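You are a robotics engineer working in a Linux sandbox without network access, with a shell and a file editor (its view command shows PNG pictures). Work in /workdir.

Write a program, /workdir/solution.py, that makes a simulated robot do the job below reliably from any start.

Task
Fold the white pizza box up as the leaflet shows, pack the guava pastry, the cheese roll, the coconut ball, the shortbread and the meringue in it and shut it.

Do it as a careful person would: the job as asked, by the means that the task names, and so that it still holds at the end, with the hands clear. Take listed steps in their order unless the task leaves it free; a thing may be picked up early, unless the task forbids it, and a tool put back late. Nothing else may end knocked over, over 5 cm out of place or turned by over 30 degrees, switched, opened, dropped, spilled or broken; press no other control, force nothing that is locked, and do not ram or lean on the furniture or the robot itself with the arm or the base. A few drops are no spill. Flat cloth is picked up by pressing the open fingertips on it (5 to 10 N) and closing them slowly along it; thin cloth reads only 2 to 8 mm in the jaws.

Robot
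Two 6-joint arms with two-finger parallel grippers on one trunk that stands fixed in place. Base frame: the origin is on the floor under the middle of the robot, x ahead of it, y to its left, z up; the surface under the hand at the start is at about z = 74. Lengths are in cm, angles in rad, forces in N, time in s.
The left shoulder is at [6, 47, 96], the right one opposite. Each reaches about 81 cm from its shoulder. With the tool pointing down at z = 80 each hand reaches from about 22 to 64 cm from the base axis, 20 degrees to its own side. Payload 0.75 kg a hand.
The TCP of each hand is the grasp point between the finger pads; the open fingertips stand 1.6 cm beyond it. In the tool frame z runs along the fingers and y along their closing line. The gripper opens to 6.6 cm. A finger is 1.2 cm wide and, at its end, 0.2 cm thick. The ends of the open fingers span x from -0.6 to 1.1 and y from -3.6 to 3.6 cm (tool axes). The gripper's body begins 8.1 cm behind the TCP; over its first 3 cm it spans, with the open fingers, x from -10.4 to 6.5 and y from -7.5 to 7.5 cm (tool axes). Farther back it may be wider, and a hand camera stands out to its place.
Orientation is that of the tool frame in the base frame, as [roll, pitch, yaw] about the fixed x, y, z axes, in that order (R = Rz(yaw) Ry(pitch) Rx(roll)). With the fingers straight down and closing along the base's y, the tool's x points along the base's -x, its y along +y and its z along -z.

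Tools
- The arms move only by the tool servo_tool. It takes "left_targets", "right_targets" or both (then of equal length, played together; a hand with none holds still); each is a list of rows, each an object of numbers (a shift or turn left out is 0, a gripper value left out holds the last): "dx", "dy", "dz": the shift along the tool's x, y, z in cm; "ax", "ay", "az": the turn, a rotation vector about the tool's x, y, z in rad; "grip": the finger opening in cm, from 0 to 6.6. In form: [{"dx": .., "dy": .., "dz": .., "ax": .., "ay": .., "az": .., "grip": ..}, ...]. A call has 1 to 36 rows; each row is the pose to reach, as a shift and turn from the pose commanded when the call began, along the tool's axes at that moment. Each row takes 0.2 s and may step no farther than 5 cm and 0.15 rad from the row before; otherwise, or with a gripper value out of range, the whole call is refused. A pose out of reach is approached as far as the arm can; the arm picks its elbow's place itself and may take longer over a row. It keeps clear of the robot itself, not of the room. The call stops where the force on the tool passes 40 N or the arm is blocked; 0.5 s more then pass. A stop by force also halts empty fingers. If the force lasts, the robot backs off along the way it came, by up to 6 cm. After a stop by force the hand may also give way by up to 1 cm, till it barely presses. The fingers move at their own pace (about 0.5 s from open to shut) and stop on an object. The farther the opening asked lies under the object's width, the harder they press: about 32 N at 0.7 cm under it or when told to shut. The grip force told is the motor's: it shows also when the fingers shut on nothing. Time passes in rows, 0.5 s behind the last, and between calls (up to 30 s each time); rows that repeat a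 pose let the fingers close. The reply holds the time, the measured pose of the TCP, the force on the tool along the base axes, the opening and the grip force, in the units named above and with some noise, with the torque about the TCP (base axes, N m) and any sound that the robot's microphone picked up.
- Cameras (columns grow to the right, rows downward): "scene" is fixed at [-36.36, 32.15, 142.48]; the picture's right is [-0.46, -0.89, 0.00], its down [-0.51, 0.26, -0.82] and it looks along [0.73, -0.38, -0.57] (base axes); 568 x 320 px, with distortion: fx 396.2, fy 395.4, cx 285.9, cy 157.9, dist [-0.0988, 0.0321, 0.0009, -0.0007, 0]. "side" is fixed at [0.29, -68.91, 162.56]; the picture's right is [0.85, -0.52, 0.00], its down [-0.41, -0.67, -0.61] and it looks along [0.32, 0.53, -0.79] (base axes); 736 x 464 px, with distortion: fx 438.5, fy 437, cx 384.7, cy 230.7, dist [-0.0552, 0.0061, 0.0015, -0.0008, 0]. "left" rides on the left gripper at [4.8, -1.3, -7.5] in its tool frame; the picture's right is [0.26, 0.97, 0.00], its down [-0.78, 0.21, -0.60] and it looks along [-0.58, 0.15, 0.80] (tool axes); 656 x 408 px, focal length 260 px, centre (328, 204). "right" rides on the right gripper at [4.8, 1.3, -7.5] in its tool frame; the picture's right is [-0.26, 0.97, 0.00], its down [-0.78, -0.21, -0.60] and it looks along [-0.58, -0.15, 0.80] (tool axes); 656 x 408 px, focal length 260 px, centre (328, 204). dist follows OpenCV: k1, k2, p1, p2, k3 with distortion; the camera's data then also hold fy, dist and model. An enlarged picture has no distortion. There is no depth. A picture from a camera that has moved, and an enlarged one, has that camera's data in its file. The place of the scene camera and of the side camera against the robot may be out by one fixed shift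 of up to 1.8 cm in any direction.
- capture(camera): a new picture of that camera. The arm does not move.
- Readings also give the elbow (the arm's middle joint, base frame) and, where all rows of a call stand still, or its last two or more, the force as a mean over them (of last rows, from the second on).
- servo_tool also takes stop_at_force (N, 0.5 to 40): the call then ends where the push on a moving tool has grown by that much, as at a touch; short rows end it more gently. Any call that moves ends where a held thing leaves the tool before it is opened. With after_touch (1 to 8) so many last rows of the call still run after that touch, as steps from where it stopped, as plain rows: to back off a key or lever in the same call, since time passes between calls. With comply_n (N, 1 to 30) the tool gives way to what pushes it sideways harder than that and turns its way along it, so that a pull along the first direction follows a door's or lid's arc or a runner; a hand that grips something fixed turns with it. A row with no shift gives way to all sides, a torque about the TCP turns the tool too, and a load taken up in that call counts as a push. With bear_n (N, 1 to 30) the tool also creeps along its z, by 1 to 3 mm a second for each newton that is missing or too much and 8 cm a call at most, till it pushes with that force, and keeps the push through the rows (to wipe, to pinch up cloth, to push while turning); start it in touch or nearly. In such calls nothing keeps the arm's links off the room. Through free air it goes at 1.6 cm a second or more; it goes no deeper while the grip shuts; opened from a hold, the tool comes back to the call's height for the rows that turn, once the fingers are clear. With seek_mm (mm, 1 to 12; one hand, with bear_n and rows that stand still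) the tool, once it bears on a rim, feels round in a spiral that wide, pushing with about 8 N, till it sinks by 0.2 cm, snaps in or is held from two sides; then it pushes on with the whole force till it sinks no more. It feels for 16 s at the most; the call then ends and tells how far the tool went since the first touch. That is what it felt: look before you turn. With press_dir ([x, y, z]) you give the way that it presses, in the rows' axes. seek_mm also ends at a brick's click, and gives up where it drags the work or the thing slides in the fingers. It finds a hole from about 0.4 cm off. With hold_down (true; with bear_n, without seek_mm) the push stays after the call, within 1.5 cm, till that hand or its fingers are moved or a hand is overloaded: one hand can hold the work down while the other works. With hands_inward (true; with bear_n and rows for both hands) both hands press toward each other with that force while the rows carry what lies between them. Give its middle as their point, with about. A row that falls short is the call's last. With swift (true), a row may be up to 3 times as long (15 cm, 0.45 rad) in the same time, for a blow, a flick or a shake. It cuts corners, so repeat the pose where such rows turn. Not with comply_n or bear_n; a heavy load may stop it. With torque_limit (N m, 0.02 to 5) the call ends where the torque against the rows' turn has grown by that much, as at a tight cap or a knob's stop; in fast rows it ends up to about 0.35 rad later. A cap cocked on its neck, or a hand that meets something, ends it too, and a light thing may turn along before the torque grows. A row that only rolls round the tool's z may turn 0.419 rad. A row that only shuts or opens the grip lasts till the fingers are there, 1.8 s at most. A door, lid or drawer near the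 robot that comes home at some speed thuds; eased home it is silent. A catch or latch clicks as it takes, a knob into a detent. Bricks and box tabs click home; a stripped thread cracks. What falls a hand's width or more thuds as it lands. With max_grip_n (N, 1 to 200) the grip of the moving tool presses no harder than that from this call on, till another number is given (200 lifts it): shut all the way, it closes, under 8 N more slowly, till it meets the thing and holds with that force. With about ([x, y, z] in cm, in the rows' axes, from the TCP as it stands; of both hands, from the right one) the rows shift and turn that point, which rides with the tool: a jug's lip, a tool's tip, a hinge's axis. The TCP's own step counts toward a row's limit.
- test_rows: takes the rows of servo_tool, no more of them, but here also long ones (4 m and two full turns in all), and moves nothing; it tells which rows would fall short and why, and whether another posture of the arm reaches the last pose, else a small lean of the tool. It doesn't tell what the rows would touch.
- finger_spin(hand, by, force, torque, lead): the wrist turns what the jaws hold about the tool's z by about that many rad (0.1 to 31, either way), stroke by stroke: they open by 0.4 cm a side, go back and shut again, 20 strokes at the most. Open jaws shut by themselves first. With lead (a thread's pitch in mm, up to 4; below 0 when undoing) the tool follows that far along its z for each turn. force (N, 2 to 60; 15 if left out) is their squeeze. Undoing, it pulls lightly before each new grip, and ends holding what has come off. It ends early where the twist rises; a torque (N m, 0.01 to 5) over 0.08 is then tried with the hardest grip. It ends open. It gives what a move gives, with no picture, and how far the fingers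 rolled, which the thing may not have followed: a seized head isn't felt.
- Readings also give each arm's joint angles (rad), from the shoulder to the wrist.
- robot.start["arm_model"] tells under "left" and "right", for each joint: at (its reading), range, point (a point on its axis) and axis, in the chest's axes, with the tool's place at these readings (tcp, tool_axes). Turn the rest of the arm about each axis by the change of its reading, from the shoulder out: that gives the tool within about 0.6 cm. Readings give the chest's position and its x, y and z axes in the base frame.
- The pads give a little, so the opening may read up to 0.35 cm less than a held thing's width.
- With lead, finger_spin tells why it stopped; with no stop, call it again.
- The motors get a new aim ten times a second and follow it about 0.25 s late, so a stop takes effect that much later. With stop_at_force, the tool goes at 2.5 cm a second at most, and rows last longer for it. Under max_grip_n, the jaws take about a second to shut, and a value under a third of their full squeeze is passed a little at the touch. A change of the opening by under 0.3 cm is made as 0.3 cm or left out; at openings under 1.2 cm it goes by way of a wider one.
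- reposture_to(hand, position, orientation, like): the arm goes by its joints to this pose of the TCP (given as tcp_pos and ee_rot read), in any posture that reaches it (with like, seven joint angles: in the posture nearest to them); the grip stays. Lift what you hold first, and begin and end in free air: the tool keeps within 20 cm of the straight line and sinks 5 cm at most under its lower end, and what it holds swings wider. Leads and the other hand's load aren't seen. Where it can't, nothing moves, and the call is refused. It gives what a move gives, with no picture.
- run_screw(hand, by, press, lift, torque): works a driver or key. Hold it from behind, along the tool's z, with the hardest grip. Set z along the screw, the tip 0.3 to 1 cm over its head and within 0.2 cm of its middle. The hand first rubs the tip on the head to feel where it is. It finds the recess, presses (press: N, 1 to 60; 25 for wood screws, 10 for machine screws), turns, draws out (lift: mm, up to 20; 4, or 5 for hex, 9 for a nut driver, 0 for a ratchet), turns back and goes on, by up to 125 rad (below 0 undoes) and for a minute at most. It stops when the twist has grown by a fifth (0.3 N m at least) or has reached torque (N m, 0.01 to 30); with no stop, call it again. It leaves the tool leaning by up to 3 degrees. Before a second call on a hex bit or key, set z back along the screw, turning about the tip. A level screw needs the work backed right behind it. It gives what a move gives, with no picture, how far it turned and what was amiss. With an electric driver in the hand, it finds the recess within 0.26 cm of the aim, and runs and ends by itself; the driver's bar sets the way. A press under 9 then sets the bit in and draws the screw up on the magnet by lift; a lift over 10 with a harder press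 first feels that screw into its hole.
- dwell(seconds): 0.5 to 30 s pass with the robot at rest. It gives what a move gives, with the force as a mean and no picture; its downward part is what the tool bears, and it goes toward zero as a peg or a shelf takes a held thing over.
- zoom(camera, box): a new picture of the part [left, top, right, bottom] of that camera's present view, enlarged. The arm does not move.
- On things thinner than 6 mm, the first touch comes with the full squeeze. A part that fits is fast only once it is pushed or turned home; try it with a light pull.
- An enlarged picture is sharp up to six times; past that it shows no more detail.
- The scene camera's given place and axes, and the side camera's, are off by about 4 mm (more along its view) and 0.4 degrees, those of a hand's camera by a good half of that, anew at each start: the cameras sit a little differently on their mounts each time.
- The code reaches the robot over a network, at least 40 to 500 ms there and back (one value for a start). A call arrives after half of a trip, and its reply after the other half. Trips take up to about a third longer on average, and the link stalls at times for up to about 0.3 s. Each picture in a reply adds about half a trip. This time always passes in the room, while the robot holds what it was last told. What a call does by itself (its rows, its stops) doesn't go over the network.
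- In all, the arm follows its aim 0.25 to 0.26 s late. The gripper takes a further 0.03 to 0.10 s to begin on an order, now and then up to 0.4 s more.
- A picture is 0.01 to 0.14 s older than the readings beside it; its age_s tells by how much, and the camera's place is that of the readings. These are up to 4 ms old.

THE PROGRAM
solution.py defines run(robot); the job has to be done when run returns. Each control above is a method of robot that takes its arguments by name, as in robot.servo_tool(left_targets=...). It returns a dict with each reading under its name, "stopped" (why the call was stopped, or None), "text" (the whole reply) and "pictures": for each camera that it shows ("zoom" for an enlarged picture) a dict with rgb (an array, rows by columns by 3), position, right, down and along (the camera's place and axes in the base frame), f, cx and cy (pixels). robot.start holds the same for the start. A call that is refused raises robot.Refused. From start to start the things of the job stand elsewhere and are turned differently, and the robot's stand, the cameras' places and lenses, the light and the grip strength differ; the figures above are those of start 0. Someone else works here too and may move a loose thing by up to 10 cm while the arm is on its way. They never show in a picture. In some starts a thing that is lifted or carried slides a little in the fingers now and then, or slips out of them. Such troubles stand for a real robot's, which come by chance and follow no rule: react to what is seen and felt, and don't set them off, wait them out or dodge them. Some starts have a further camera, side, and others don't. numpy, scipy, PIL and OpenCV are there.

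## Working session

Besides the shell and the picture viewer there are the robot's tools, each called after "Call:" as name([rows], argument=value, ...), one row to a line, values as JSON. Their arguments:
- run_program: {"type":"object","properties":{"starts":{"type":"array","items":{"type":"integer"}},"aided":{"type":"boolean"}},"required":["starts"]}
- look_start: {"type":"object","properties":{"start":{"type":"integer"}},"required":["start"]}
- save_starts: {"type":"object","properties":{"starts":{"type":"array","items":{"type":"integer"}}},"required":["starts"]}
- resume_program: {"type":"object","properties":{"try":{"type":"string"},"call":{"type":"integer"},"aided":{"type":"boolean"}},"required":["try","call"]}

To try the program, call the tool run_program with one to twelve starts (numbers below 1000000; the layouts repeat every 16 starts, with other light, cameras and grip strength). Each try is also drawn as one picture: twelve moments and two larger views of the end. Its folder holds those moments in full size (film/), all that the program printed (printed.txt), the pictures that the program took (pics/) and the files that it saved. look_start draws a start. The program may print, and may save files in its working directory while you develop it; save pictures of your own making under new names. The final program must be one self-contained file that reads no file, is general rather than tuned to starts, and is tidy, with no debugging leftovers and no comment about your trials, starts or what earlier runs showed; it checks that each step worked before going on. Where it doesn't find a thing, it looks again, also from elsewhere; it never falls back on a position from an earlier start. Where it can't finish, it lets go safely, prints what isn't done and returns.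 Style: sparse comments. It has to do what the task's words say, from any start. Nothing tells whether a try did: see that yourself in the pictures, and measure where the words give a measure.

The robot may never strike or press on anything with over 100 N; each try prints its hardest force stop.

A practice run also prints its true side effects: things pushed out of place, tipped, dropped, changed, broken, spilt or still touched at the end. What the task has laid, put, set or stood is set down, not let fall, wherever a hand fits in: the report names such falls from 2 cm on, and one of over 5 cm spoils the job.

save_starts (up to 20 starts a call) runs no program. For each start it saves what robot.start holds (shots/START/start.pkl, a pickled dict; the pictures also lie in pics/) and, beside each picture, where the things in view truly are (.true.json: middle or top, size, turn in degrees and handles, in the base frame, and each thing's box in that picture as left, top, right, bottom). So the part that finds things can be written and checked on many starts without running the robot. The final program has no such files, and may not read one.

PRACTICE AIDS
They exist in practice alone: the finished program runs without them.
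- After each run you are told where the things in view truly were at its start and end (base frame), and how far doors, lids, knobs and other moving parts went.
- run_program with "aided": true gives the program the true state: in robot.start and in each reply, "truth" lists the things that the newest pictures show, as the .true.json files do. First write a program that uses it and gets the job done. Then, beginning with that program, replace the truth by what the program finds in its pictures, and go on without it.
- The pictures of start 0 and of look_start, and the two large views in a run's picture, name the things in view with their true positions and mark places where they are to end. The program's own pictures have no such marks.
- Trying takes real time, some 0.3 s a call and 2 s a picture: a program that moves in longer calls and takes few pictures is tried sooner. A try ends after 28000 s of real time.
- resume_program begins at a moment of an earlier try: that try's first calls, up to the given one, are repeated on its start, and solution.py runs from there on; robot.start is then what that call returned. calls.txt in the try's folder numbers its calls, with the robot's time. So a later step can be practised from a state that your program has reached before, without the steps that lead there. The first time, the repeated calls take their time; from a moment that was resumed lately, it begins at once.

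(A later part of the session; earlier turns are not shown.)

Call:
run_program(starts=[79,93,94,76,88,64], aided=true)

```text
start 79: the program ran to its end; ended at 1068 s after 511 calls; force stops 3, the hardest at 43 N; side effects: none; picture: runs/062_start79/film.png
truly, at the start (base frame, cm): white pizza box middle [44.9, -23.0, 74.1], turned 173.0 degrees; guava pastry middle [44.2, 19.0, 75.4], turned -54.0 degrees; white pizza box inside top [44.9, -23.2, 74.3], turned 173.0 degrees; cheese roll middle [49.3, 12.3, 75.5], turned -54.0 degrees; coconut ball middle [51.6, 23.6, 75.8], turned -59.0 degrees; shortbread middle [58.6, 18.0, 75.3], turned -60.0 degrees; meringue middle [59.0, 28.1, 75.9], turned -57.0 degrees; baking sheet middle [53.8, 20.0, 74.4], turned -59.0 degrees; white pizza box right front ear middle [33.0, -9.1, 74.1], turned to -0.0 degrees (shut 90.0, open 0.0); white pizza box right side middle [31.4, -21.3, 74.1], turned to 0.0 degrees (shut 90.0, open 0.0); white pizza box front wall middle [46.4, -11.1, 74.1], turned to -0.0 degrees (shut 90.0, open 0.0); white pizza box wall top middle [46.8, -8.3, 74.1], turned to -0.0 degrees (shut 90.0, open 0.0); white pizza box inner wall middle [47.1, -5.7, 74.1], turned to 0.0 degrees (shut 90.0, open 0.0); white pizza box right back ear middle [29.9, -33.2, 74.1], turned to 0.0 degrees (shut 90.0, open 0.0); white pizza box left front ear middle [59.9, -12.6, 74.1], turned to -0.0 degrees (shut 90.0, open 0.0); white pizza box back wall middle [43.3, -35.0, 74.1], turned to -0.0 degrees (shut 90.0, open 0.0)
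truly, at the end (base frame, cm): white pizza box middle [39.8, -30.2, 74.1], turned 166.0 degrees; guava pastry middle [44.2, 19.0, 75.4], turned -54.0 degrees; white pizza box inside top [39.7, -30.4, 74.3], turned 166.0 degrees; cheese roll middle [49.3, 12.3, 75.5], turned -54.0 degrees; coconut ball middle [51.6, 23.6, 75.8], turned -59.0 degrees; shortbread middle [58.6, 18.0, 75.3], turned -60.0 degrees; meringue middle [59.0, 28.1, 75.9], turned -57.0 degrees; white pizza box left side middle [52.9, -33.6, 74.2], turned to 0.1 degrees (shut 90.0, open 0.0); white pizza box left back ear middle [49.9, -45.2, 74.2], turned to 0.8 degrees (shut 90.0, open 0.0); white pizza box left front ear middle [55.9, -21.7, 74.2], turned to 1.1 degrees (shut 90.0, open 0.0); white pizza box back wall middle [36.8, -41.9, 74.2], turned to 0.0 degrees (shut 90.0, open 0.0); white pizza box front wall middle [42.8, -18.5, 74.2], turned to 0.3 degrees (shut 90.0, open 0.0); white pizza box wall top middle [43.4, -15.8, 74.2], turned to -0.1 degrees (shut 90.0, open 0.0); white pizza box inner wall middle [44.1, -13.2, 74.2], turned to -0.1 degrees (shut 90.0, open 0.0); leaflet middle [77.9, -36.9, 87.3], turned -104.0 degrees; baking sheet middle [53.8, 20.0, 74.4], turned -59.0 degrees
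truly, parts that move: white pizza box right front ear turns from 90 (shut) to 0 (open) degrees: -0 at the start, -0 to 0.3 on the way, 0.2 at the end; white pizza box right side turns from 90 (shut) to 0 (open) degrees: 0 at the start, 0 to 0.3 on the way, 0.2 at the end; white pizza box front wall turns from 90 (shut) to 0 (open) degrees: -0 at the start, -0 to 0.7 on the way, 0.3 at the end; white pizza box wall top turns from 90 (shut) to 0 (open) degrees: -0 at the start, -0.2 to -0 on the way, -0.1 at the end; white pizza box inner wall turns from 90 (shut) to 0 (open) degrees: 0 at the start, -0.1 to 0 on the way, -0.1 at the end; white pizza box right back ear turns from 90 (shut) to 0 (open) degrees: 0 at the start, 0 to 0.3 on the way, 0.3 at the end; white pizza box left front ear turns from 90 (shut) to 0 (open) degrees: -0 at the start, -0 to 1.3 on the way, 1.1 at the end; white pizza box back wall turns from 90 (shut) to 0 (open) degrees: -0 at the start, -0.1 to 0.2 on the way, 0 at the end

start 93: the program ran to its end; ended at 1044 s after 500 calls; force stops 2, the hardest at 40 N; side effects: none; picture: runs/062_start93/film.png
truly, at the start (base frame, cm): white pizza box middle [28.2, -24.5, 74.1], turned -172.0 degrees; guava pastry middle [46.9, 13.3, 75.4], turned 109.0 degrees; white pizza box inside top [28.3, -24.7, 74.3], turned -172.0 degrees; cheese roll middle [43.9, 21.2, 75.5], turned 109.0 degrees; coconut ball middle [38.5, 11.0, 75.8], turned 104.0 degrees; shortbread middle [33.4, 18.4, 75.3], turned 104.0 degrees; meringue middle [30.1, 8.8, 75.9], turned 106.0 degrees; white pizza box left side middle [41.7, -22.5, 74.1], turned to 0.0 degrees (shut 90.0, open 0.0); white pizza box left front ear middle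 [39.9, -10.4, 74.1], turned to -0.0 degrees (shut 90.0, open 0.0); white pizza box front wall middle [26.5, -12.6, 74.1], turned to -0.0 degrees (shut 90.0, open 0.0); white pizza box wall top middle [26.1, -9.9, 74.1], turned to -0.0 degrees (shut 90.0, open 0.0); white pizza box inner wall middle [25.7, -7.2, 74.1], turned to 0.0 degrees (shut 90.0, open 0.0); white pizza box left back ear middle [43.4, -34.4, 74.1], turned to 0.0 degrees (shut 90.0, open 0.0); baking sheet middle [37.4, 15.1, 74.4], turned 105.0 degrees; white pizza box back wall middle [30.0, -36.5, 74.1], turned to -0.0 degrees (shut 90.0, open 0.0); leaflet middle [62.2, -31.3, 87.3], turned -84.0 degrees
truly, at the end (base frame, cm): white pizza box middle [25.1, -41.0, 74.1], turned 166.0 degrees; guava pastry middle [46.9, 13.3, 75.4], turned 109.0 degrees; white pizza box inside top [25.0, -41.2, 74.3], turned 166.0 degrees; cheese roll middle [43.9, 21.2, 75.5], turned 109.0 degrees; coconut ball middle [38.5, 11.0, 75.8], turned 104.0 degrees; shortbread middle [33.4, 18.4, 75.3], turned 104.0 degrees; meringue middle [30.1, 8.8, 75.9], turned 106.0 degrees; white pizza box left side middle [38.3, -44.3, 74.2], turned to 0.1 degrees (shut 90.0, open 0.0); white pizza box left front ear middle [41.2, -32.5, 74.2], turned to 0.5 degrees (shut 90.0, open 0.0); white pizza box left back ear middle [35.3, -56.0, 74.2], turned to 1.0 degrees (shut 90.0, open 0.0); white pizza box front wall middle [28.0, -29.3, 74.2], turned to 0.3 degrees (shut 90.0, open 0.0); white pizza box back wall middle [22.2, -52.8, 74.1], turned to -0.0 degrees (shut 90.0, open 0.0); white pizza box wall top middle [28.7, -26.7, 74.2], turned to -0.2 degrees (shut 90.0, open 0.0); white pizza box inner wall middle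 [29.3, -24.1, 74.2], turned to -0.1 degrees (shut 90.0, open 0.0); white pizza box left lid wing middle [31.5, -67.3, 74.2], turned to 1.1 degrees (shut 90.0, open 0.0); leaflet middle [62.2, -31.3, 87.3], turned -84.0 degrees
truly, parts that move: white pizza box left side turns from 90 (shut) to 0 (open) degrees: 0 at the start, -0.2 to 10.5 on the way, 0.1 at the end; white pizza box left front ear turns from 90 (shut) to 0 (open) degrees: -0 at the start, -0 to 0.7 on the way, 0.5 at the end; white pizza box front wall turns from 90 (shut) to 0 (open) degrees: -0 at the start, -0 to 0.5 on the way, 0.3 at the end; white pizza box wall top turns from 90 (shut) to 0 (open) degrees: -0 at the start, -0.2 to -0 on the way, -0.2 at the end; white pizza box inner wall turns from 90 (shut) to 0 (open) degrees: 0 at the start, -0.1 to 0 on the way, -0.1 at the end; white pizza box left back ear turns from 90 (shut) to 0 (open) degrees: 0 at the start, 0 to 1.3 on the way, 1 at the end; white pizza box back wall turns from 90 (shut) to 0 (open) degrees: -0 at the start, -0.3 to 0.2 on the way, -0 at the end; white pizza box lid turns from 90 (shut) to 0 (open) degrees: 0 at the start, -0.2 to 0.2 on the way, -0.1 at the end

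start 94: the program ran to its end; ended at 1059 s after 521 calls; force stops 3, the hardest at 40 N; side effects: baking sheet was pushed out of place; picture: runs/062_start94/film.png
truly, at the start (base frame, cm): white pizza box middle [37.0, -30.0, 74.1], turned -169.0 degrees; guava pastry middle [57.9, -4.5, 75.4], turned 72.0 degrees; white pizza box inside top [37.1, -30.2, 74.3], turned -169.0 degrees; cheese roll middle [60.2, 3.6, 75.5], turned 72.0 degrees; coconut ball middle [49.8, -1.2, 75.8], turned 67.0 degrees; shortbread middle [50.1, 7.7, 75.3], turned 67.0 degrees; meringue middle [41.7, 2.0, 75.9], turned 69.0 degrees; white pizza box back wall middle [39.4, -41.9, 74.1], turned to -0.0 degrees (shut 90.0, open 0.0); white pizza box left side middle [50.4, -27.4, 74.1], turned to 0.0 degrees (shut 90.0, open 0.0); white pizza box front wall middle [34.7, -18.2, 74.1], turned to -0.0 degrees (shut 90.0, open 0.0); white pizza box left back ear middle [52.6, -39.2, 74.1], turned to 0.0 degrees (shut 90.0, open 0.0); white pizza box right side middle [23.7, -32.7, 74.1], turned to 0.0 degrees (shut 90.0, open 0.0); white pizza box wall top middle [34.2, -15.5, 74.1], turned to -0.0 degrees (shut 90.0, open 0.0); white pizza box left front ear middle [48.0, -15.4, 74.1], turned to -0.0 degrees (shut 90.0, open 0.0); white pizza box right back ear middle [26.0, -44.4, 74.1], turned to 0.0 degrees (shut 90.0, open 0.0); cage roof middle [48.0, 73.0, 78.3], turned -90.0 degrees
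truly, at the end (base frame, cm): white pizza box middle [41.5, -18.5, 74.2], turned 168.0 degrees; guava pastry middle [59.9, 1.5, 75.4], turned 76.0 degrees; white pizza box inside top [41.5, -18.7, 74.3], turned 168.0 degrees; cheese roll middle [61.6, 9.7, 75.5], turned 76.0 degrees; coconut ball middle [51.7, 4.3, 75.8], turned 72.0 degrees; shortbread middle [51.3, 13.2, 75.3], turned 72.0 degrees; meringue middle [43.5, 6.9, 75.9], turned 75.0 degrees; white pizza box lid flap middle [34.1, -52.5, 74.2], turned to 0.1 degrees (shut 90.0, open 0.0); white pizza box lid middle [36.5, -41.6, 74.1], turned to 0.1 degrees (shut 90.0, open 0.0); white pizza box left lid wing middle [48.7, -44.6, 74.2], turned to 0.6 degrees (shut 90.0, open 0.0); white pizza box right lid wing middle [24.1, -39.3, 74.2], turned to 1.0 degrees (shut 90.0, open 0.0); white pizza box back wall middle [38.9, -30.3, 74.2], turned to -0.1 degrees (shut 90.0, open 0.0); white pizza box left back ear middle [52.2, -33.2, 74.2], turned to 0.5 degrees (shut 90.0, open 0.0); white pizza box right back ear middle [25.7, -27.4, 74.2], turned to 0.2 degrees (shut 90.0, open 0.0); cage roof middle [48.0, 73.0, 78.3], turned -90.0 degrees; leaflet middle [71.9, -48.0, 87.3], turned -104.0 degrees
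truly, parts that move: white pizza box back wall turns from 90 (shut) to 0 (open) degrees: -0 at the start, -0.3 to 0.2 on the way, -0.1 at the end; white pizza box left side turns from 90 (shut) to 0 (open) degrees: 0 at the start, -0.2 to 11.4 on the way, 1 at the end; white pizza box front wall turns from 90 (shut) to 0 (open) degrees: -0 at the start, -0 to 0.5 on the way, 0.4 at the end; white pizza box left back ear turns from 90 (shut) to 0 (open) degrees: 0 at the start, 0 to 1.4 on the way, 0.5 at the end; white pizza box right side turns from 90 (shut) to 0 (open) degrees: 0 at the start, 0 to 0.2 on the way, 0.2 at the end; white pizza box wall top turns from 90 (shut) to 0 (open) degrees: -0 at the start, -0 to -0 on the way, -0 at the end; white pizza box left front ear turns from 90 (shut) to 0 (open) degrees: -0 at the start, -0 to 1 on the way, 0.6 at the end; white pizza box right back ear turns from 90 (shut) to 0 (open) degrees: 0 at the start, 0 to 0.4 on the way, 0.2 at the end

start 76: the program ran to its end; ended at 1043 s after 544 calls; force stops 1, the hardest at 40 N; side effects: none; picture: runs/062_start76/film.png
truly, at the start (base frame, cm): white pizza box middle [36.8, -26.3, 74.1], turned 155.0 degrees; guava pastry middle [48.9, 27.0, 75.4], turned -139.0 degrees; white pizza box inside top [36.7, -26.5, 74.3], turned 155.0 degrees; cheese roll middle [42.7, 21.3, 75.5], turned -139.0 degrees; coconut ball middle [54.1, 20.0, 75.8], turned -144.0 degrees; shortbread middle [49.2, 12.6, 75.3], turned -144.0 degrees; meringue middle [59.3, 13.1, 75.9], turned -142.0 degrees; white pizza box front wall middle [41.8, -15.4, 74.1], turned to -0.0 degrees (shut 90.0, open 0.0); white pizza box wall top middle [43.0, -12.9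, 74.1], turned to -0.0 degrees (shut 90.0, open 0.0); white pizza box inner wall middle [44.1, -10.4, 74.1], turned to -0.0 degrees (shut 90.0, open 0.0); baking sheet middle [50.7, 17.5, 74.4], turned -143.0 degrees; white pizza box right front ear middle [29.6, -9.6, 74.1], turned to 0.0 degrees (shut 90.0, open 0.0); white pizza box right side middle [24.5, -20.7, 74.1], turned to 0.0 degrees (shut 90.0, open 0.0); white pizza box left front ear middle [54.2, -20.8, 74.1], turned to -0.0 degrees (shut 90.0, open 0.0); white pizza box left side middle [49.1, -32.0, 74.1], turned to 0.0 degrees (shut 90.0, open 0.0); white pizza box back wall middle [31.8, -37.3, 74.1], turned to -0.0 degrees (shut 90.0, open 0.0)
truly, at the end (base frame, cm): white pizza box middle [40.3, -27.9, 74.1], turned 173.0 degrees; guava pastry middle [48.9, 27.0, 75.4], turned -139.0 degrees; white pizza box inside top [40.2, -28.0, 74.3], turned 173.0 degrees; cheese roll middle [42.7, 21.3, 75.5], turned -139.0 degrees; coconut ball middle [54.1, 20.0, 75.8], turned -144.0 degrees; shortbread middle [49.2, 12.6, 75.3], turned -144.0 degrees; meringue middle [59.3, 13.1, 75.9], turned -142.0 degrees; white pizza box left side middle [53.7, -29.6, 74.2], turned to 0.3 degrees (shut 90.0, open 0.0); white pizza box left back ear middle [52.2, -41.5, 74.2], turned to 1.0 degrees (shut 90.0, open 0.0); white pizza box left front ear middle [55.2, -17.4, 74.2], turned to 0.6 degrees (shut 90.0, open 0.0); leaflet middle [71.5, -35.8, 87.3], turned -89.0 degrees; white pizza box front wall middle [41.8, -15.9, 74.2], turned to 0.4 degrees (shut 90.0, open 0.0); white pizza box back wall middle [38.7, -39.9, 74.2], turned to 0.0 degrees (shut 90.0, open 0.0); white pizza box wall top middle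 [42.1, -13.2, 74.2], turned to -0.1 degrees (shut 90.0, open 0.0); white pizza box inner wall middle [42.5, -10.5, 74.2], turned to -0.0 degrees (shut 90.0, open 0.0); baking sheet middle [50.7, 17.5, 74.4], turned -143.0 degrees
truly, parts that move: white pizza box front wall turns from 90 (shut) to 0 (open) degrees: -0 at the start, -0 to 0.5 on the way, 0.4 at the end; white pizza box wall top turns from 90 (shut) to 0 (open) degrees: -0 at the start, -0.1 to -0 on the way, -0.1 at the end; white pizza box inner wall turns from 90 (shut) to 0 (open) degrees: -0 at the start, -0 to -0 on the way, -0 at the end; white pizza box right front ear turns from 90 (shut) to 0 (open) degrees: 0 at the start, 0 to 0.4 on the way, 0.2 at the end; white pizza box right side turns from 90 (shut) to 0 (open) degrees: 0 at the start, 0 to 0.3 on the way, 0.2 at the end; white pizza box left front ear turns from 90 (shut) to 0 (open) degrees: -0 at the start, -0 to 1.4 on the way, 0.6 at the end; white pizza box left side turns from 90 (shut) to 0 (open) degrees: 0 at the start, -0.2 to 10.9 on the way, 0.3 at the end; white pizza box back wall turns from 90 (shut) to 0 (open) degrees: -0 at the start, -0.1 to 0.2 on the way, 0 at the end

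start 88: the program ran to its end; ended at 1106 s after 547 calls; force stops 4, the hardest at 40 N; side effects: none; picture: runs/062_start88/film.png
truly, at the start (base frame, cm): white pizza box middle [43.4, -13.2, 74.1], turned -178.0 degrees; guava pastry middle [43.5, 31.8, 75.4], turned 164.0 degrees; white pizza box inside top [43.4, -13.4, 74.3], turned -178.0 degrees; cheese roll middle [35.3, 33.9, 75.5], turned 164.0 degrees; coconut ball middle [40.5, 23.6, 75.8], turned 159.0 degrees; shortbread middle [31.5, 23.7, 75.3], turned 159.0 degrees; meringue middle [37.4, 15.5, 75.9], turned 161.0 degrees; white pizza box right front ear middle [29.4, -1.5, 74.1], turned to -0.0 degrees (shut 90.0, open 0.0); white pizza box right side middle [29.9, -13.7, 74.1], turned to 0.0 degrees (shut 90.0, open 0.0); white pizza box front wall middle [43.0, -1.2, 74.1], turned to -0.0 degrees (shut 90.0, open 0.0); baking sheet middle [36.5, 25.1, 74.4], turned 159.0 degrees; white pizza box wall top middle [42.9, 1.6, 74.1], turned to -0.0 degrees (shut 90.0, open 0.0); white pizza box inner wall middle [42.8, 4.3, 74.1], turned to 0.0 degrees (shut 90.0, open 0.0); white pizza box right back ear middle [30.3, -25.7, 74.1], turned to 0.0 degrees (shut 90.0, open 0.0); white pizza box back wall middle [43.9, -25.3, 74.1], turned to -0.0 degrees (shut 90.0, open 0.0); white pizza box left front ear middle [56.5, -0.5, 74.1], turned to -0.0 degrees (shut 90.0, open 0.0)
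truly, at the end (base frame, cm): white pizza box middle [41.8, -10.5, 74.2], turned 170.0 degrees; guava pastry middle [43.4, 33.1, 75.4], turned 165.0 degrees; white pizza box inside top [41.8, -10.6, 74.3], turned 170.0 degrees; cheese roll middle [35.2, 35.1, 75.5], turned 165.0 degrees; coconut ball middle [40.5, 24.9, 75.8], turned 160.0 degrees; shortbread middle [31.6, 24.8, 75.3], turned 160.0 degrees; meringue middle [37.6, 16.7, 75.9], turned 162.0 degrees; white pizza box lid flap middle [36.0, -44.7, 74.2], turned to 0.1 degrees (shut 90.0, open 0.0); white pizza box lid middle [37.8, -33.7, 74.1], turned to 0.1 degrees (shut 90.0, open 0.0); white pizza box left lid wing middle [50.2, -36.2, 74.2], turned to 0.8 degrees (shut 90.0, open 0.0); white pizza box right lid wing middle [25.4, -31.9, 74.2], turned to 0.8 degrees (shut 90.0, open 0.0); white pizza box back wall middle [39.8, -22.4, 74.2], turned to -0.2 degrees (shut 90.0, open 0.0); baking sheet middle [36.6, 26.4, 74.4], turned 161.0 degrees; white pizza box left back ear middle [53.2, -24.6, 74.2], turned to 0.5 degrees (shut 90.0, open 0.0); white pizza box right back ear middle [26.5, -20.0, 74.2], turned to 0.2 degrees (shut 90.0, open 0.0); white pizza box inner wall middle [44.8, 6.8, 74.2], turned to 0.0 degrees (shut 90.0, open 0.0)
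truly, parts that move: white pizza box right front ear turns from 90 (shut) to 0 (open) degrees: -0 at the start, -0 to 0.3 on the way, 0.3 at the end; white pizza box right side turns from 90 (shut) to 0 (open) degrees: 0 at the start, 0 to 0.2 on the way, 0.2 at the end; white pizza box front wall turns from 90 (shut) to 0 (open) degrees: -0 at the start, -0 to 0.7 on the way, 0.4 at the end; white pizza box wall top turns from 90 (shut) to 0 (open) degrees: -0 at the start, -0.1 to -0 on the way, -0.1 at the end; white pizza box inner wall turns from 90 (shut) to 0 (open) degrees: 0 at the start, -0.1 to 0 on the way, 0 at the end; white pizza box right back ear turns from 90 (shut) to 0 (open) degrees: 0 at the start, 0 to 0.3 on the way, 0.2 at the end; white pizza box back wall turns from 90 (shut) to 0 (open) degrees: -0 at the start, -0.5 to 0.1 on the way, -0.2 at the end; white pizza box left front ear turns from 90 (shut) to 0 (open) degrees: -0 at the start, -0 to 0.9 on the way, 0.9 at the end

start 64: the program ran to its end; ended at 1365 s after 652 calls; force stops 1, the hardest at 40 N; side effects: none; picture: runs/062_start64/film.png
truly, at the start (base frame, cm): white pizza box middle [34.7, -21.6, 74.1], turned 157.0 degrees; guava pastry middle [41.7, 31.8, 75.4], turned 167.0 degrees; white pizza box inside top [34.6, -21.8, 74.3], turned 157.0 degrees; cheese roll middle [33.4, 33.5, 75.5], turned 167.0 degrees; coconut ball middle [39.1, 23.5, 75.8], turned 162.0 degrees; shortbread middle [30.2, 23.1, 75.3], turned 162.0 degrees; meringue middle [36.6, 15.2, 75.9], turned 164.0 degrees; white pizza box wall top middle [40.6, -8.0, 74.1], turned to -0.0 degrees (shut 90.0, open 0.0); white pizza box inner wall middle [41.7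, -5.6, 74.1], turned to 0.0 degrees (shut 90.0, open 0.0); white pizza box front wall middle [39.5, -10.5, 74.1], turned to -0.0 degrees (shut 90.0, open 0.0); white pizza box right front ear middle [27.1, -5.0, 74.1], turned to -0.0 degrees (shut 90.0, open 0.0); white pizza box right side middle [22.3, -16.2, 74.1], turned to 0.0 degrees (shut 90.0, open 0.0); white pizza box left front ear middle [52.0, -15.8, 74.1], turned to -0.0 degrees (shut 90.0, open 0.0); baking sheet middle [35.1, 24.7, 74.4], turned 163.0 degrees; white pizza box left side middle [47.1, -27.0, 74.1], turned to 0.0 degrees (shut 90.0, open 0.0); leaflet middle [67.2, -11.3, 87.3], turned -77.0 degrees
truly, at the end (base frame, cm): white pizza box middle [38.5, -37.5, 74.2], turned 153.0 degrees; guava pastry middle [41.7, 31.8, 75.4], turned 167.0 degrees; white pizza box inside top [38.4, -37.7, 74.3], turned 153.0 degrees; cheese roll middle [33.4, 33.5, 75.5], turned 167.0 degrees; coconut ball middle [39.1, 23.5, 75.8], turned 162.0 degrees; shortbread middle [30.2, 23.1, 75.3], turned 162.0 degrees; meringue middle [36.6, 15.2, 75.9], turned 164.0 degrees; baking sheet middle [35.1, 24.7, 74.4], turned 163.0 degrees; white pizza box right side middle [26.4, -31.3, 74.2], turned to 0.2 degrees (shut 90.0, open 0.0); white pizza box right front ear middle [32.1, -20.4, 74.2], turned to 0.3 degrees (shut 90.0, open 0.0); white pizza box front wall middle [44.0, -26.8, 74.2], turned to 0.1 degrees (shut 90.0, open 0.0); white pizza box wall top middle [45.3, -24.3, 74.2], turned to -0.1 degrees (shut 90.0, open 0.0); white pizza box inner wall middle [46.5, -22.0, 74.2], turned to -0.1 degrees (shut 90.0, open 0.0); white pizza box right back ear middle [20.9, -42.0, 74.2], turned to 0.3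 degrees (shut 90.0, open 0.0); white pizza box back wall middle [33.0, -48.2, 74.2], turned to -0.1 degrees (shut 90.0, open 0.0); white pizza box left side middle [50.5, -43.7, 74.2], turned to 1.3 degrees (shut 90.0, open 0.0)
truly, parts that move: white pizza box wall top turns from 90 (shut) to 0 (open) degrees: -0 at the start, -0.1 to -0 on the way, -0.1 at the end; white pizza box inner wall turns from 90 (shut) to 0 (open) degrees: 0 at the start, -0.1 to 0 on the way, -0.1 at the end; white pizza box front wall turns from 90 (shut) to 0 (open) degrees: -0 at the start, -0 to 0.6 on the way, 0.1 at the end; white pizza box right front ear turns from 90 (shut) to 0 (open) degrees: -0 at the start, -0 to 0.3 on the way, 0.3 at the end; white pizza box right side turns from 90 (shut) to 0 (open) degrees: 0 at the start, 0 to 0.2 on the way, 0.2 at the end; white pizza box left front ear turns from 90 (shut) to 0 (open) degrees: -0 at the start, -0 to 0.9 on the way, 0.7 at the end; white pizza box left side turns from 90 (shut) to 0 (open) degrees: 0 at the start, -0.2 to 10.3 on the way, 1.3 at the end; white pizza box back wall turns from 90 (shut) to 0 (open) degrees: -0 at the start, -0.3 to 0.1 on the way, -0.1 at the end
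```

```bash
cd /workdir; ls; ls runs | tail -15; cat solution.py; wc -l dev/*.py
```

```text
all_scene.png
bak
dev
ed.py
exp
fl.py
lay.png
ld.py
lg.py
lg.sh
mont.py
pics
pk.py
pr.py
pr2.py
rl.py
runs
sd.py
shots
solution.py
st.py
start0
v.png
wp.py
060_start67
060_start86
060_start87
061_start72
061_start76
061_start79
061_start88
061_start93
061_start94
062_start64
062_start76
062_start79
062_start88
062_start93
062_start94
import sys; sys.path[:0]=['/workdir/dev','/workdir/exp']
from tracing import *
from job import *
import json
def trial(g,name,p):
    S, arm = g.stance(name), g.arms['right']
    S.point += np.cross(S.way, UP) * p['along']
    reach=span([(name,0)]); tilt=p['tilt']; d=p['d']; w0=min(WIDE,d+reach+0.45); sh=p['share']
    ok = g.move('right', [S(d,tilt,w0,lift=5)]+[S(d, tilt, w0, lift=k) for k in (1.1, 0.15)] + [S(d, tilt, w0, down=p['D0'], share=sh)]
                   + [S(d, tilt, reach + d - p['c'], down=p['D0'], inward=p['I0'], share=sh)] * 3, 1.5, max_grip_n=p['G'])
    w, d = arm.opening, S.depth(arm); p['w']=w-reach-p['d']; p['g']=g.reply['right_grip_force']; p['dd']=d-p['d']
    end=10.5*4.05/(4.05+p['d'])-2.0; tilts=np.linspace(tilt,end,int((end-tilt)/p['step']+1.5))[1:]
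    if ok:
        ok=g.move('right', [S(d, t, w - t * t / 2400, down=p['D'], inward=p['I'], share=p['sh2'], grip=max(0, w - 1 - t / 25)) for t in tilts], 1.0, 0.09, onward=False)
    p['stop']=(g.reply['stopped'] or '')[:60]; p['peak']=tfolds(g.reply['truth']).get(name); p['w1']=arm.opening-w; p['g1']=g.reply['right_grip_force']
    d = S.depth(arm)
    g.step_off(S, [S(d, 2, min(WIDE, arm.opening + 1), down=12), S(d, 0, WIDE, down=12)] * ok, d)
def test(g):
    rng=np.random.default_rng(int(abs(g.robot.start['right_tcp_pos'][0]*1000+g.robot.start['right_tcp_pos'][1]*77777))+1)
    g.survey(); t0=time.time(); name='wing+'
    while time.time()-t0<2100:
        try:
            turn=np.degrees(g.x[BOX][2]); name='side+' if turn<-14 and name=='wing+' else 'wing+' if turn>-6 else name
            if (tfolds(g.reply['truth']).get(name) or 0)>1.2: name=next(n for n in rng.permutation(['wing+','side+','wing-','flap']) if n!=name)
            if g.x[BOX][0]<38 or not g.can_crease(name,g.box()):
                if not g.make_room(BENCH, lambda box: g.can_crease(name, box) and box[0,3]>38.5): g.make_room(BENCH, lambda box: g.can_crease(name, box))
            if np.linalg.norm(gap(g.lookout(name), g.arms['right'].pose()) * [1, 1, 0.5, 9, 9, 9]) > 3.5: g.stand_over(lambda: g.lookout(name))
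            if g.stance(name) is None: name='side+'; continue
            U=rng.uniform
            p=dict(name=name,tilt=U(-3.4,-1.5),share=U(0,1),sh2=float(rng.choice([0,0,.4])),G=U(10,24),I=U(5,16),D=U(18,27),D0=U(13,22),I0=U(0,8),c=U(.3,1.1),along=U(-2.5,2.5),step=U(1,2.2),d=U(.5,2.3))
            p['rest']=tfolds(g.reply['truth']).get(name); b0=tbox(g.reply['truth']); p['bx']=g.x[BOX][0]
            trial(g,name,p)
            g.hop('right',g.lookout(name),WIDE); g.see(drift=1.0); b1=tbox(g.reply['truth']); p['slid']=b0 and b1 and b1[0][0]-b0[0][0]
            log('P',json.dumps(p))
        except (Unfinished,OutOfReach) as e: log('E',e); g.retreat(); g.overview()
def run(robot):
    T=traced(Job); T.note=lambda *a:None
    g=T(Counted(robot))
    guard(lambda: test(g))
    20 dev/an1.py
    38 dev/an2.py
    19 dev/an3.py
     9 dev/an4.py
   124 dev/arm.py
    29 dev/base0.py
   130 dev/dbg.py
    42 dev/fingerfit.py
    37 dev/fit0.py
   282 dev/fold.py
   352 dev/hands.py
    66 dev/job.py
    20 dev/lay.py
   197 dev/lid.py
   195 dev/model.py
   327 dev/pack.py
   137 dev/paint.py
    77 dev/pastry.py
   322 dev/rig.py
   201 dev/roll.py
    46 dev/scene.py
    16 dev/sheet.py
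   145 dev/sim.py
    26 dev/tracing.py
    29 dev/util.py
  2886 total
```

```bash
cd /workdir; cat dev/fold.py
```

```text
from hands import *

# name: (middle of the stroke on the crease, way out, panels that rise together)
FLAPS = {'side+': ((11.15, 0), (1, 0), ['side+']), 'side-': ((-11.15, 0), (-1, 0), ['side-']),
         'wing+': ((10.65, -25), (1, 0), ['wing+']), 'wing-': ((-10.65, -25), (-1, 0), ['wing-']),
         'flap': ((0, -32.78), (0, -1), ['flap']), 'top': ((0, 14.45), (0, 1), ['top', 'inner']),
         'front': ((0, 9.65), (0, 1), ['front', 'top', 'inner'])}
LENGTH = {'side': 4.8, 'wing': 4.05, 'flap': 4.12, 'front': 4.8, 'top': 0.69, 'inner': 4.58}
CURL = ('top', 'inner')
BENCH = (41.0, -29.0)
STANDING = 82.0
FLARE = 0.094


def turn2(degrees):
    c, s = np.cos(np.radians(degrees)), np.sin(np.radians(degrees))
    return np.array([[c, -s], [s, c]])


def outer_face(chain):
    """Points along the lower face of hinged panels, given as (name, fold) from the first crease on."""
    root, angle, out = np.zeros(2), 0.0, []
    for name, fold in chain:
        angle, length = angle + max(fold, 0), LENGTH[name.strip('+-')]
        out.append(root + np.c_[np.linspace(0, length, 50), np.full(50, -THICK / 2)] @ turn2(angle).T)
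        root = root + turn2(angle)[:, 0] * length
    return np.vstack(out)


def span(chain, depth=0.0, tilt=0.0):
    """Opening at which the outer finger meets a flap while the inner tip stands behind its crease."""
    a, b = ((outer_face(chain) + [depth + 0.2, -THICK / 2]) @ turn2(tilt)).T
    return (a - FLARE * b)[b >= min(-0.3, b.max() - 0.01)].max() - 0.2


class Stance:
    """Hand poses astride a crease, with the inner fingertip on the panel behind it."""

    def __init__(self, box, point, way, yaw=None, lean=0.0):
        self.box, self.point, self.way = box, np.array([*point, THICK]), np.array([*way, 0.0])
        self.yaw = (0 if way[1] else np.pi / 2) if yaw is None else yaw
        self.lean = lean

    def __call__(self, depth, tilt, opening, lift=0.0, down=0.0, inward=0.0, share=0.0, grip=None):
        lean = np.radians(self.lean)
        R = rv(np.cross(self.way, UP) * np.radians(tilt))
        half = R @ self.way * (opening / 2 + 0.2)
        foot = self.point - (depth + 0.2) * self.way + (lift + 0.5 * abs(lean)) * UP
        T = frame(R @ rv(self.way * lean) @ rv(UP * self.yaw) @ DOWN, foot + half)
        force = self.box[:3, :3] @ (-down * UP - inward * self.way)
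        return (self.box @ T, opening if grip is None else grip,
                np.r_[force, np.cross(self.box[:3, :3] @ half * (share - 1), force)])

    def step_on(self, depth):
        """Down past the flap's edge with room to spare, then in to the depth and onto the card."""
        return [self(depth - 1, 0, WIDE, lift=7), self(depth - 1, 0, WIDE, lift=1.2), self(depth, 0, WIDE, lift=0.7),
                self(depth, 0, WIDE, lift=0.1), self(depth, 0, WIDE, down=19, inward=3)]

    def depth(self, arm):
        """How far behind the crease the inner fingertip stands."""
        tips = apply(inv(self.box) @ arm.pose(), [[0, s * (arm.opening / 2 + 0.2), 0] for s in (1, -1)])
        return ((self.point - tips) @ self.way).max() - 0.2


class Folder(Hands):
    def chain(self, name, more=0.0):
        return [(n, self.folds[n] + more * (n == name)) for n in FLAPS[name][2]]

    def angle(self, name):
        return max(0.0, self.folds[name] + self.folds['inner'] * (name == 'top'))

    def stance(self, name, box=None):
        """A stance that the wrist can tilt in; it leans sideways if it must and the flap is already off the table."""
        arm, flat, best = self.arms['right'], self.angle(name) < 9 and name != 'front', None
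        for lean, half_turns in [(k, n) for k in ((0,) if flat else (0, -12, 12, -20, 20)) for n in (0, 1)]:
            S = Stance(self.box() if box is None else box, *FLAPS[name][:2], lean=lean)
            S.yaw -= np.pi * half_turns
            q, S.most = arm.posture(S(2, 0, 4.5)[0]), 0
            for tilt in range(12, 52, 3) if q is not None else ():
                q, miss = arm.solve(S(2, tilt, 4.5)[0], q)
                if miss > 0.1 or not arm.allows(q) or q[4] < 0.22:
                    break
                S.most = tilt
            if S.most >= (15 if flat else 51) and (best is None or S.most > best.most + 3):
                best = S
            if S.most == 51:
                break
        return best

    def step_off(self, S, path, depth):
        """Open and straighten the hand while it still holds the card down, then lift it."""
        arm = self.arms['right']
        for _ in range(2):
            if self.move('right', path + [S(depth, 0, WIDE, lift=0.5), S(min(depth, 3.5), 0, WIDE, lift=7 + 3 * (self.folds['top'] > 70))]):
                return self.learn('right')
            path = [(raised(arm.pose(arm.aim), 0.3), WIDE)]
        self.let_go()

    def pry(self, name, attempt=0, most=44):
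        """Pinch a low flap's edge against the card behind its crease, and tilt the hand to raise it."""
        S, arm, rest = self.stance(name), self.arms['right'], self.angle(name)
        S.point += np.cross(S.way, UP) * (0, 1.5, -1.5)[attempt % 3]
        reach = 5.65 if name == 'front' else span(self.chain(name))
        flat = rest < 4 and name != 'front'
        tilt = -(2.3, 2.8, 2.0, 3.2)[attempt % 4] if flat else -1.2
        squeeze = ((11.5, 10, 12.5)[attempt % 3] if flat else 10 if rest < 9 else 7.5) - 2.5 * (name == 'top' and attempt < 2)
        d = WIDE - 0.45 - reach
        way_in = [S(d - 1.5, tilt, WIDE, lift=k) for k in (9, 1.2)] if name == 'front' else [S(d, tilt, WIDE, lift=6)]
        ok = self.move('right', way_in + [S(d, tilt, WIDE, lift=k) for k in (1.1, 0.15)] + [S(d, tilt, WIDE, down=17, share=0.5)]
                       + [S(d, tilt, reach + d - 0.6, down=17, inward=2, share=0.5)] * 3, 1.5, max_grip_n=squeeze)
        if name == 'front':
            ok = ok and self.move('right', [S(d, tilt, reach + d - 0.6, down=17, inward=2, grip=reach + d - 1.6)] * 3)
        self.note('close')
        w, d = arm.opening, S.depth(arm)
        tilts = [t for t in (-0.5, 1, 2.5, 4, 6, 8, 10, 12, 14, 16, 18, 21, 24, 27, 30, 33, 36, 39, 42, 44, 48) if t <= min(most, S.most)]
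        if ok:
            self.move('right', [S(d, t, w - t * (t + 2 * rest) / 2400, down=23 if flat else 21, inward=8 if flat else 6,
                                  grip=max(0, w - 1 - t / 25)) for t in tilts], 1.0, 0.09, onward=False)
            self.note('tilt')
        d = S.depth(arm)
        self.step_off(S, [S(d, tilts[-1] * 0.6, min(WIDE, arm.opening + 1), down=12), S(d, 0, WIDE, down=12)] * ok, d)

    def sweep(self, name, top):
        """Close the outer finger on a raised flap, whose edge slides up it as the flap bends over."""
        S, rest = self.stance(name), self.angle(name)
        d = min(4.2 if top > 140 else 3.6, WIDE - 0.5 - span(self.chain(name)))

        def at(angle, slack=0.0, **push):
            tilt = np.clip(angle - (68 if name == 'top' else 80), 0, 48)
            return S(d, tilt, np.clip(span(self.chain(name, angle - rest), d, tilt) + slack, 0, WIDE), **push)

        angles = np.linspace(rest, top, int((top - rest) / 7) + 2)
        self.move('right', S.step_on(d) + [at(a, down=21, inward=4) for a in angles] + [at(top, down=23, inward=4)] * 8 * (top > 140),
                  2, 0.11, max_grip_n=13)
        self.note(f'sweep {d:.1f} {top:.0f}')
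        self.step_off(S, [at(a, 0.2, down=15) for a in np.linspace(min(top, 145), 85, 5)[1:]] + [S(d, 0, WIDE, down=12)], d)

    def flatten(self, name):
        """Lay a raised flap right over onto the card behind its crease."""
        S = self.stance(name)
        d = min(4.7 if name == 'top' else 5.3, WIDE - 0.2 - span(self.chain(name)))
        arc = [(20, 6.3), (35, 5.5), (45, 4.0), (45, 3.0), (45, 1.9)]
        if name != 'top':
            tips = [turn2(a)[:, 0] * 2.7 + [d + 0.2, 0] for a in (75, 90, 112, 135, 155, 170, 179, 179)]
            arc = [(np.degrees(np.arctan2(z, x)), min(WIDE, np.hypot(x, z) - 0.3)) for x, z in tips]
        self.move('right', S.step_on(d) + [S(d, *p, down=20, inward=3) for p in arc], 2, 0.11, max_grip_n=15)
        self.note(f'flatten {d:.1f}')
        self.step_off(S, [S(d, *p, down=15) for p in arc[-2::-1]] + [S(d, 0, WIDE, down=12)], d)

    def holding(self, S, depth, tilt, front=STANDING, **more):
        chain = [('front', front)] + [(n, self.folds[n]) for n in CURL]
        return S(depth, tilt, min(WIDE, span(chain, depth, tilt) - 0.1), **more)

    def stand_front_up(self, S, top=STANDING):
        """Close the outer finger on the front wall till it stands, then lean the hand out of the inner wall's way."""
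        rest, chain = min(self.folds['front'], 69), self.chain('front')
        across = outer_face(chain)[:, 0]
        d = min(max(3.5, 0.6 - across.min()), WIDE - 0.3 - span(chain))
        entry = np.clip((WIDE - across.max() - across.min()) / 2, d - 0.8, d)
        path = [S(entry, 0, WIDE, lift=1.2), S(d, 0, WIDE, lift=1), S(d, 0, WIDE, lift=0.1), S(d, 0, WIDE, down=19, inward=3)]
        most = np.interp(d, [2.9, 4.0], [47, 41.5])
        for angle in np.linspace(rest, top, 9):
            x, z = outer_face([('front', angle)] + chain[1:])[-1]
            tilt = np.clip(0.9 * (angle - rest), np.degrees(np.arctan2(-x - d, z)) - 9, most)
            path.append(self.holding(S, d, tilt, angle, down=20, inward=4))
        path += [self.holding(S, d, t, top, down=20, inward=4) for t in np.linspace(tilt, most, int((most - tilt) / 9) + 2)[1:]]
        self.hop('right', S(entry, 0, WIDE, lift=10)[0], WIDE, 10)
        ok = self.move('right', path, 2, 0.1, max_grip_n=15)
        self.note('raised')
        return ok, d, most

    def let_front_go(self, S, ok, depth, tilt):
        way = [self.holding(S, depth, t, front, down=15) for t, front in ((tilt, STANDING), (30, 72), (15, 58))]
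        self.step_off(S, way * ok + [S(depth, 5, WIDE, down=12)], depth)

    def lookout(self, name):
        """Where the hand stands to look at a flap."""
        depth, lift = (6.5, 10) if name == 'front' else (4.5, 8) if name == 'top' else (2.5, 8)
        return (self.stance(name) or Stance(self.box(), *FLAPS[name][:2]))(depth, 0, WIDE, lift=lift)[0]

    def curls(self, *eased):
        """The top and inner folds as they are, the more bent of the two eased by these amounts."""
        curl = max(CURL, key=self.folds.get)
        return [{**{n: self.folds[n] for n in CURL}, curl: self.folds[curl] - k} for k in eased]

    def judge(self, name):
        """See where a flap has come to rest."""
        point, way, _ = FLAPS[name]
        yaw = 0 if way[0] else 90
        stands, angles = [self.lookout(name), self.facing(point, yaw), self.facing(point, yaw + 45)], range(0, 95, 13)
        if name == 'front':
            guesses = [{'front': a, **curl, **{e: max(self.folds[e], 44 + a / 1.6) for e in ('fear+', 'fear-')}}
                       for a in (5, 22, 38, 54) for curl in self.curls(0, 12)]
            return self.inspect([stands[1], stands[0], stands[2]], guesses, ['front'], 2, 11)
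        if name.startswith('side') and self.folds[name] > 45:
            for ear in ('fear', 'bear'):
                self.expect(ear + name[-1], -5, 4)
        guesses = [dict(zip(CURL, pair)) for a in angles for pair in ((a, 0), (0, a))] if name == 'top' else [{name: a} for a in angles]
        if name != 'top' and self.folds[name] > 25:
            return self.inspect([stands[1], stands[0], stands[2]], guesses, [name], 2, 8)
        self.inspect(stands, guesses, [name], 1, 7)

    def can_crease(self, name, box):
        S = Stance(box, *FLAPS[name][:2])
        first = S(min(2.6, WIDE - 0.5 - span(self.chain(name)) - (self.angle(name) >= 30)), -2, WIDE)[0]
        if not all(self.reaches('right', T) for T in (first, raised(first, 7))):
            return False
        S = self.stance(name, box)
        return S is not None and off_platform(S(4.2, S.most, 2.4)[0])

    def crease(self, name, enough, leniency=5):
        """Bend a flap again and again until it stays up at the angle wanted."""
        deep = pries = 0
        self.fixed -= set(FLAPS[name][2])
        for _ in range(24):
            if self.angle(name) >= enough - leniency * deep and (deep or not name.startswith(('wing', 'side'))):
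                return
            if not self.make_room(BENCH, lambda box: self.can_crease(name, box)):
                raise Unfinished(f'there is no room to fold the {name}')
            if np.linalg.norm(gap(self.lookout(name), self.arms['right'].pose()) * [1, 1, 0.5, 9, 9, 9]) > 3.5:
                self.stand_over(lambda: self.lookout(name), height=10 if self.folds['top'] > 30 else 8)
                continue
            before = self.angle(name)
            if name == 'front' and before < 27:
                self.pry(name, 0, 48 if before < 15 else 42)
            elif name == 'front':
                S = self.stance(name)
                self.let_front_go(S, *self.stand_front_up(S, 88))
                deep += 1
            elif before < (41 if name.startswith('wing') else 30):
                self.pry(name, pries)
                pries += 1
            elif before < (64 if name.startswith('wing') else 58):
                self.sweep(name, 133)
            else:
                self.sweep(name, 137 if name == 'flap' else 147) if name in ('flap', *SIDES) else self.flatten(name)
                deep += 1
            self.note('up')
            self.judge(name)
        raise Unfinished(f'the {name} does not stay up')

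    def swing_ear(self, name, pivot, arc, back):
        """With one fingertip planted inside the corner, swing the other round it, taking the ear along."""
        sx, sy = (1 if name[-1] == '+' else -1), (1 if name[0] == 'f' else -1)

        def at(box, swing, opening, **more):
            way = (sx * np.sin(np.radians(swing)), sy * np.cos(np.radians(swing)))
            return Stance(box, (sx * pivot[0], sy * pivot[1]), way, -np.radians(swing) * sx * sy)(0, 5, opening, **more)

        if not self.make_room(BENCH, lambda box: all(self.reaches('right', at(box, *p)[0]) for p in arc)):
            raise Unfinished(f'there is no room to fold the {name}')
        self.stand_over(lambda: at(self.box(), *arc[0], lift=7)[0])
        B = self.box()
        ok = self.move('right', [at(B, *arc[0], lift=1), at(B, *arc[0], lift=0.1)] + [at(B, *p, down=18) for p in arc[:1] + arc],
                       2, 0.11, max_grip_n=200)
        self.note('ear')
        if ok and self.move('right', [at(B, *p, down=15) for p in back] + [at(B, *back[-1], lift=0.7), at(B, back[-1][0], WIDE, lift=7)], 2.5, 0.125):
            self.learn('right')
        else:
            self.let_go()
        side = 'side' + name[-1]
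        if side not in self.fixed:
            self.expect(side, min(self.folds[side], 69), 5)
        corner = (9.5 * sx, 9.5 * sy)
        self.inspect([self.arms['right'].pose(self.arms['right'].aim), self.facing(corner, 90 * sy), self.facing(corner, 45 * sy)],
                     [{name: a} for a in range(0, 95, 18)], [name])

    def tuck_ear(self, name):
        arc = ((40, 6.6), (20, 6.0), (0, 5.2), (-20, 4.2), (-32, 3.2), (-38, 2.3))
        for _ in range(5):
            if self.folds[name] > 55:
                return
            self.swing_ear(name, (9.8, 5.7), arc, (arc[-2], (-10, 5.5)))
        raise Unfinished(f'the {name} does not stay in')

    def press_ear(self, name):
        """Bend an ear farther, so that it doesn't lean on the wall that rises against it."""
        arc = ((35, 6.4), (35, 5.0), (41, 3.7), (55, 3.0), (68, 2.8), (85, 2.9), (104, 3.3))
        arc += ((110, 3.6),) if name[0] == 'f' else ((115, 4.0), (119, 4.55))
        for _ in range(2):
            if self.folds[name] < (73 if name[0] == 'f' else 82):
                self.swing_ear(name, (4.6, 7.0), arc, arc[-2:1:-1] + tuple((35, w) for w in np.arange(3.9, 5.8, 0.25)))
```

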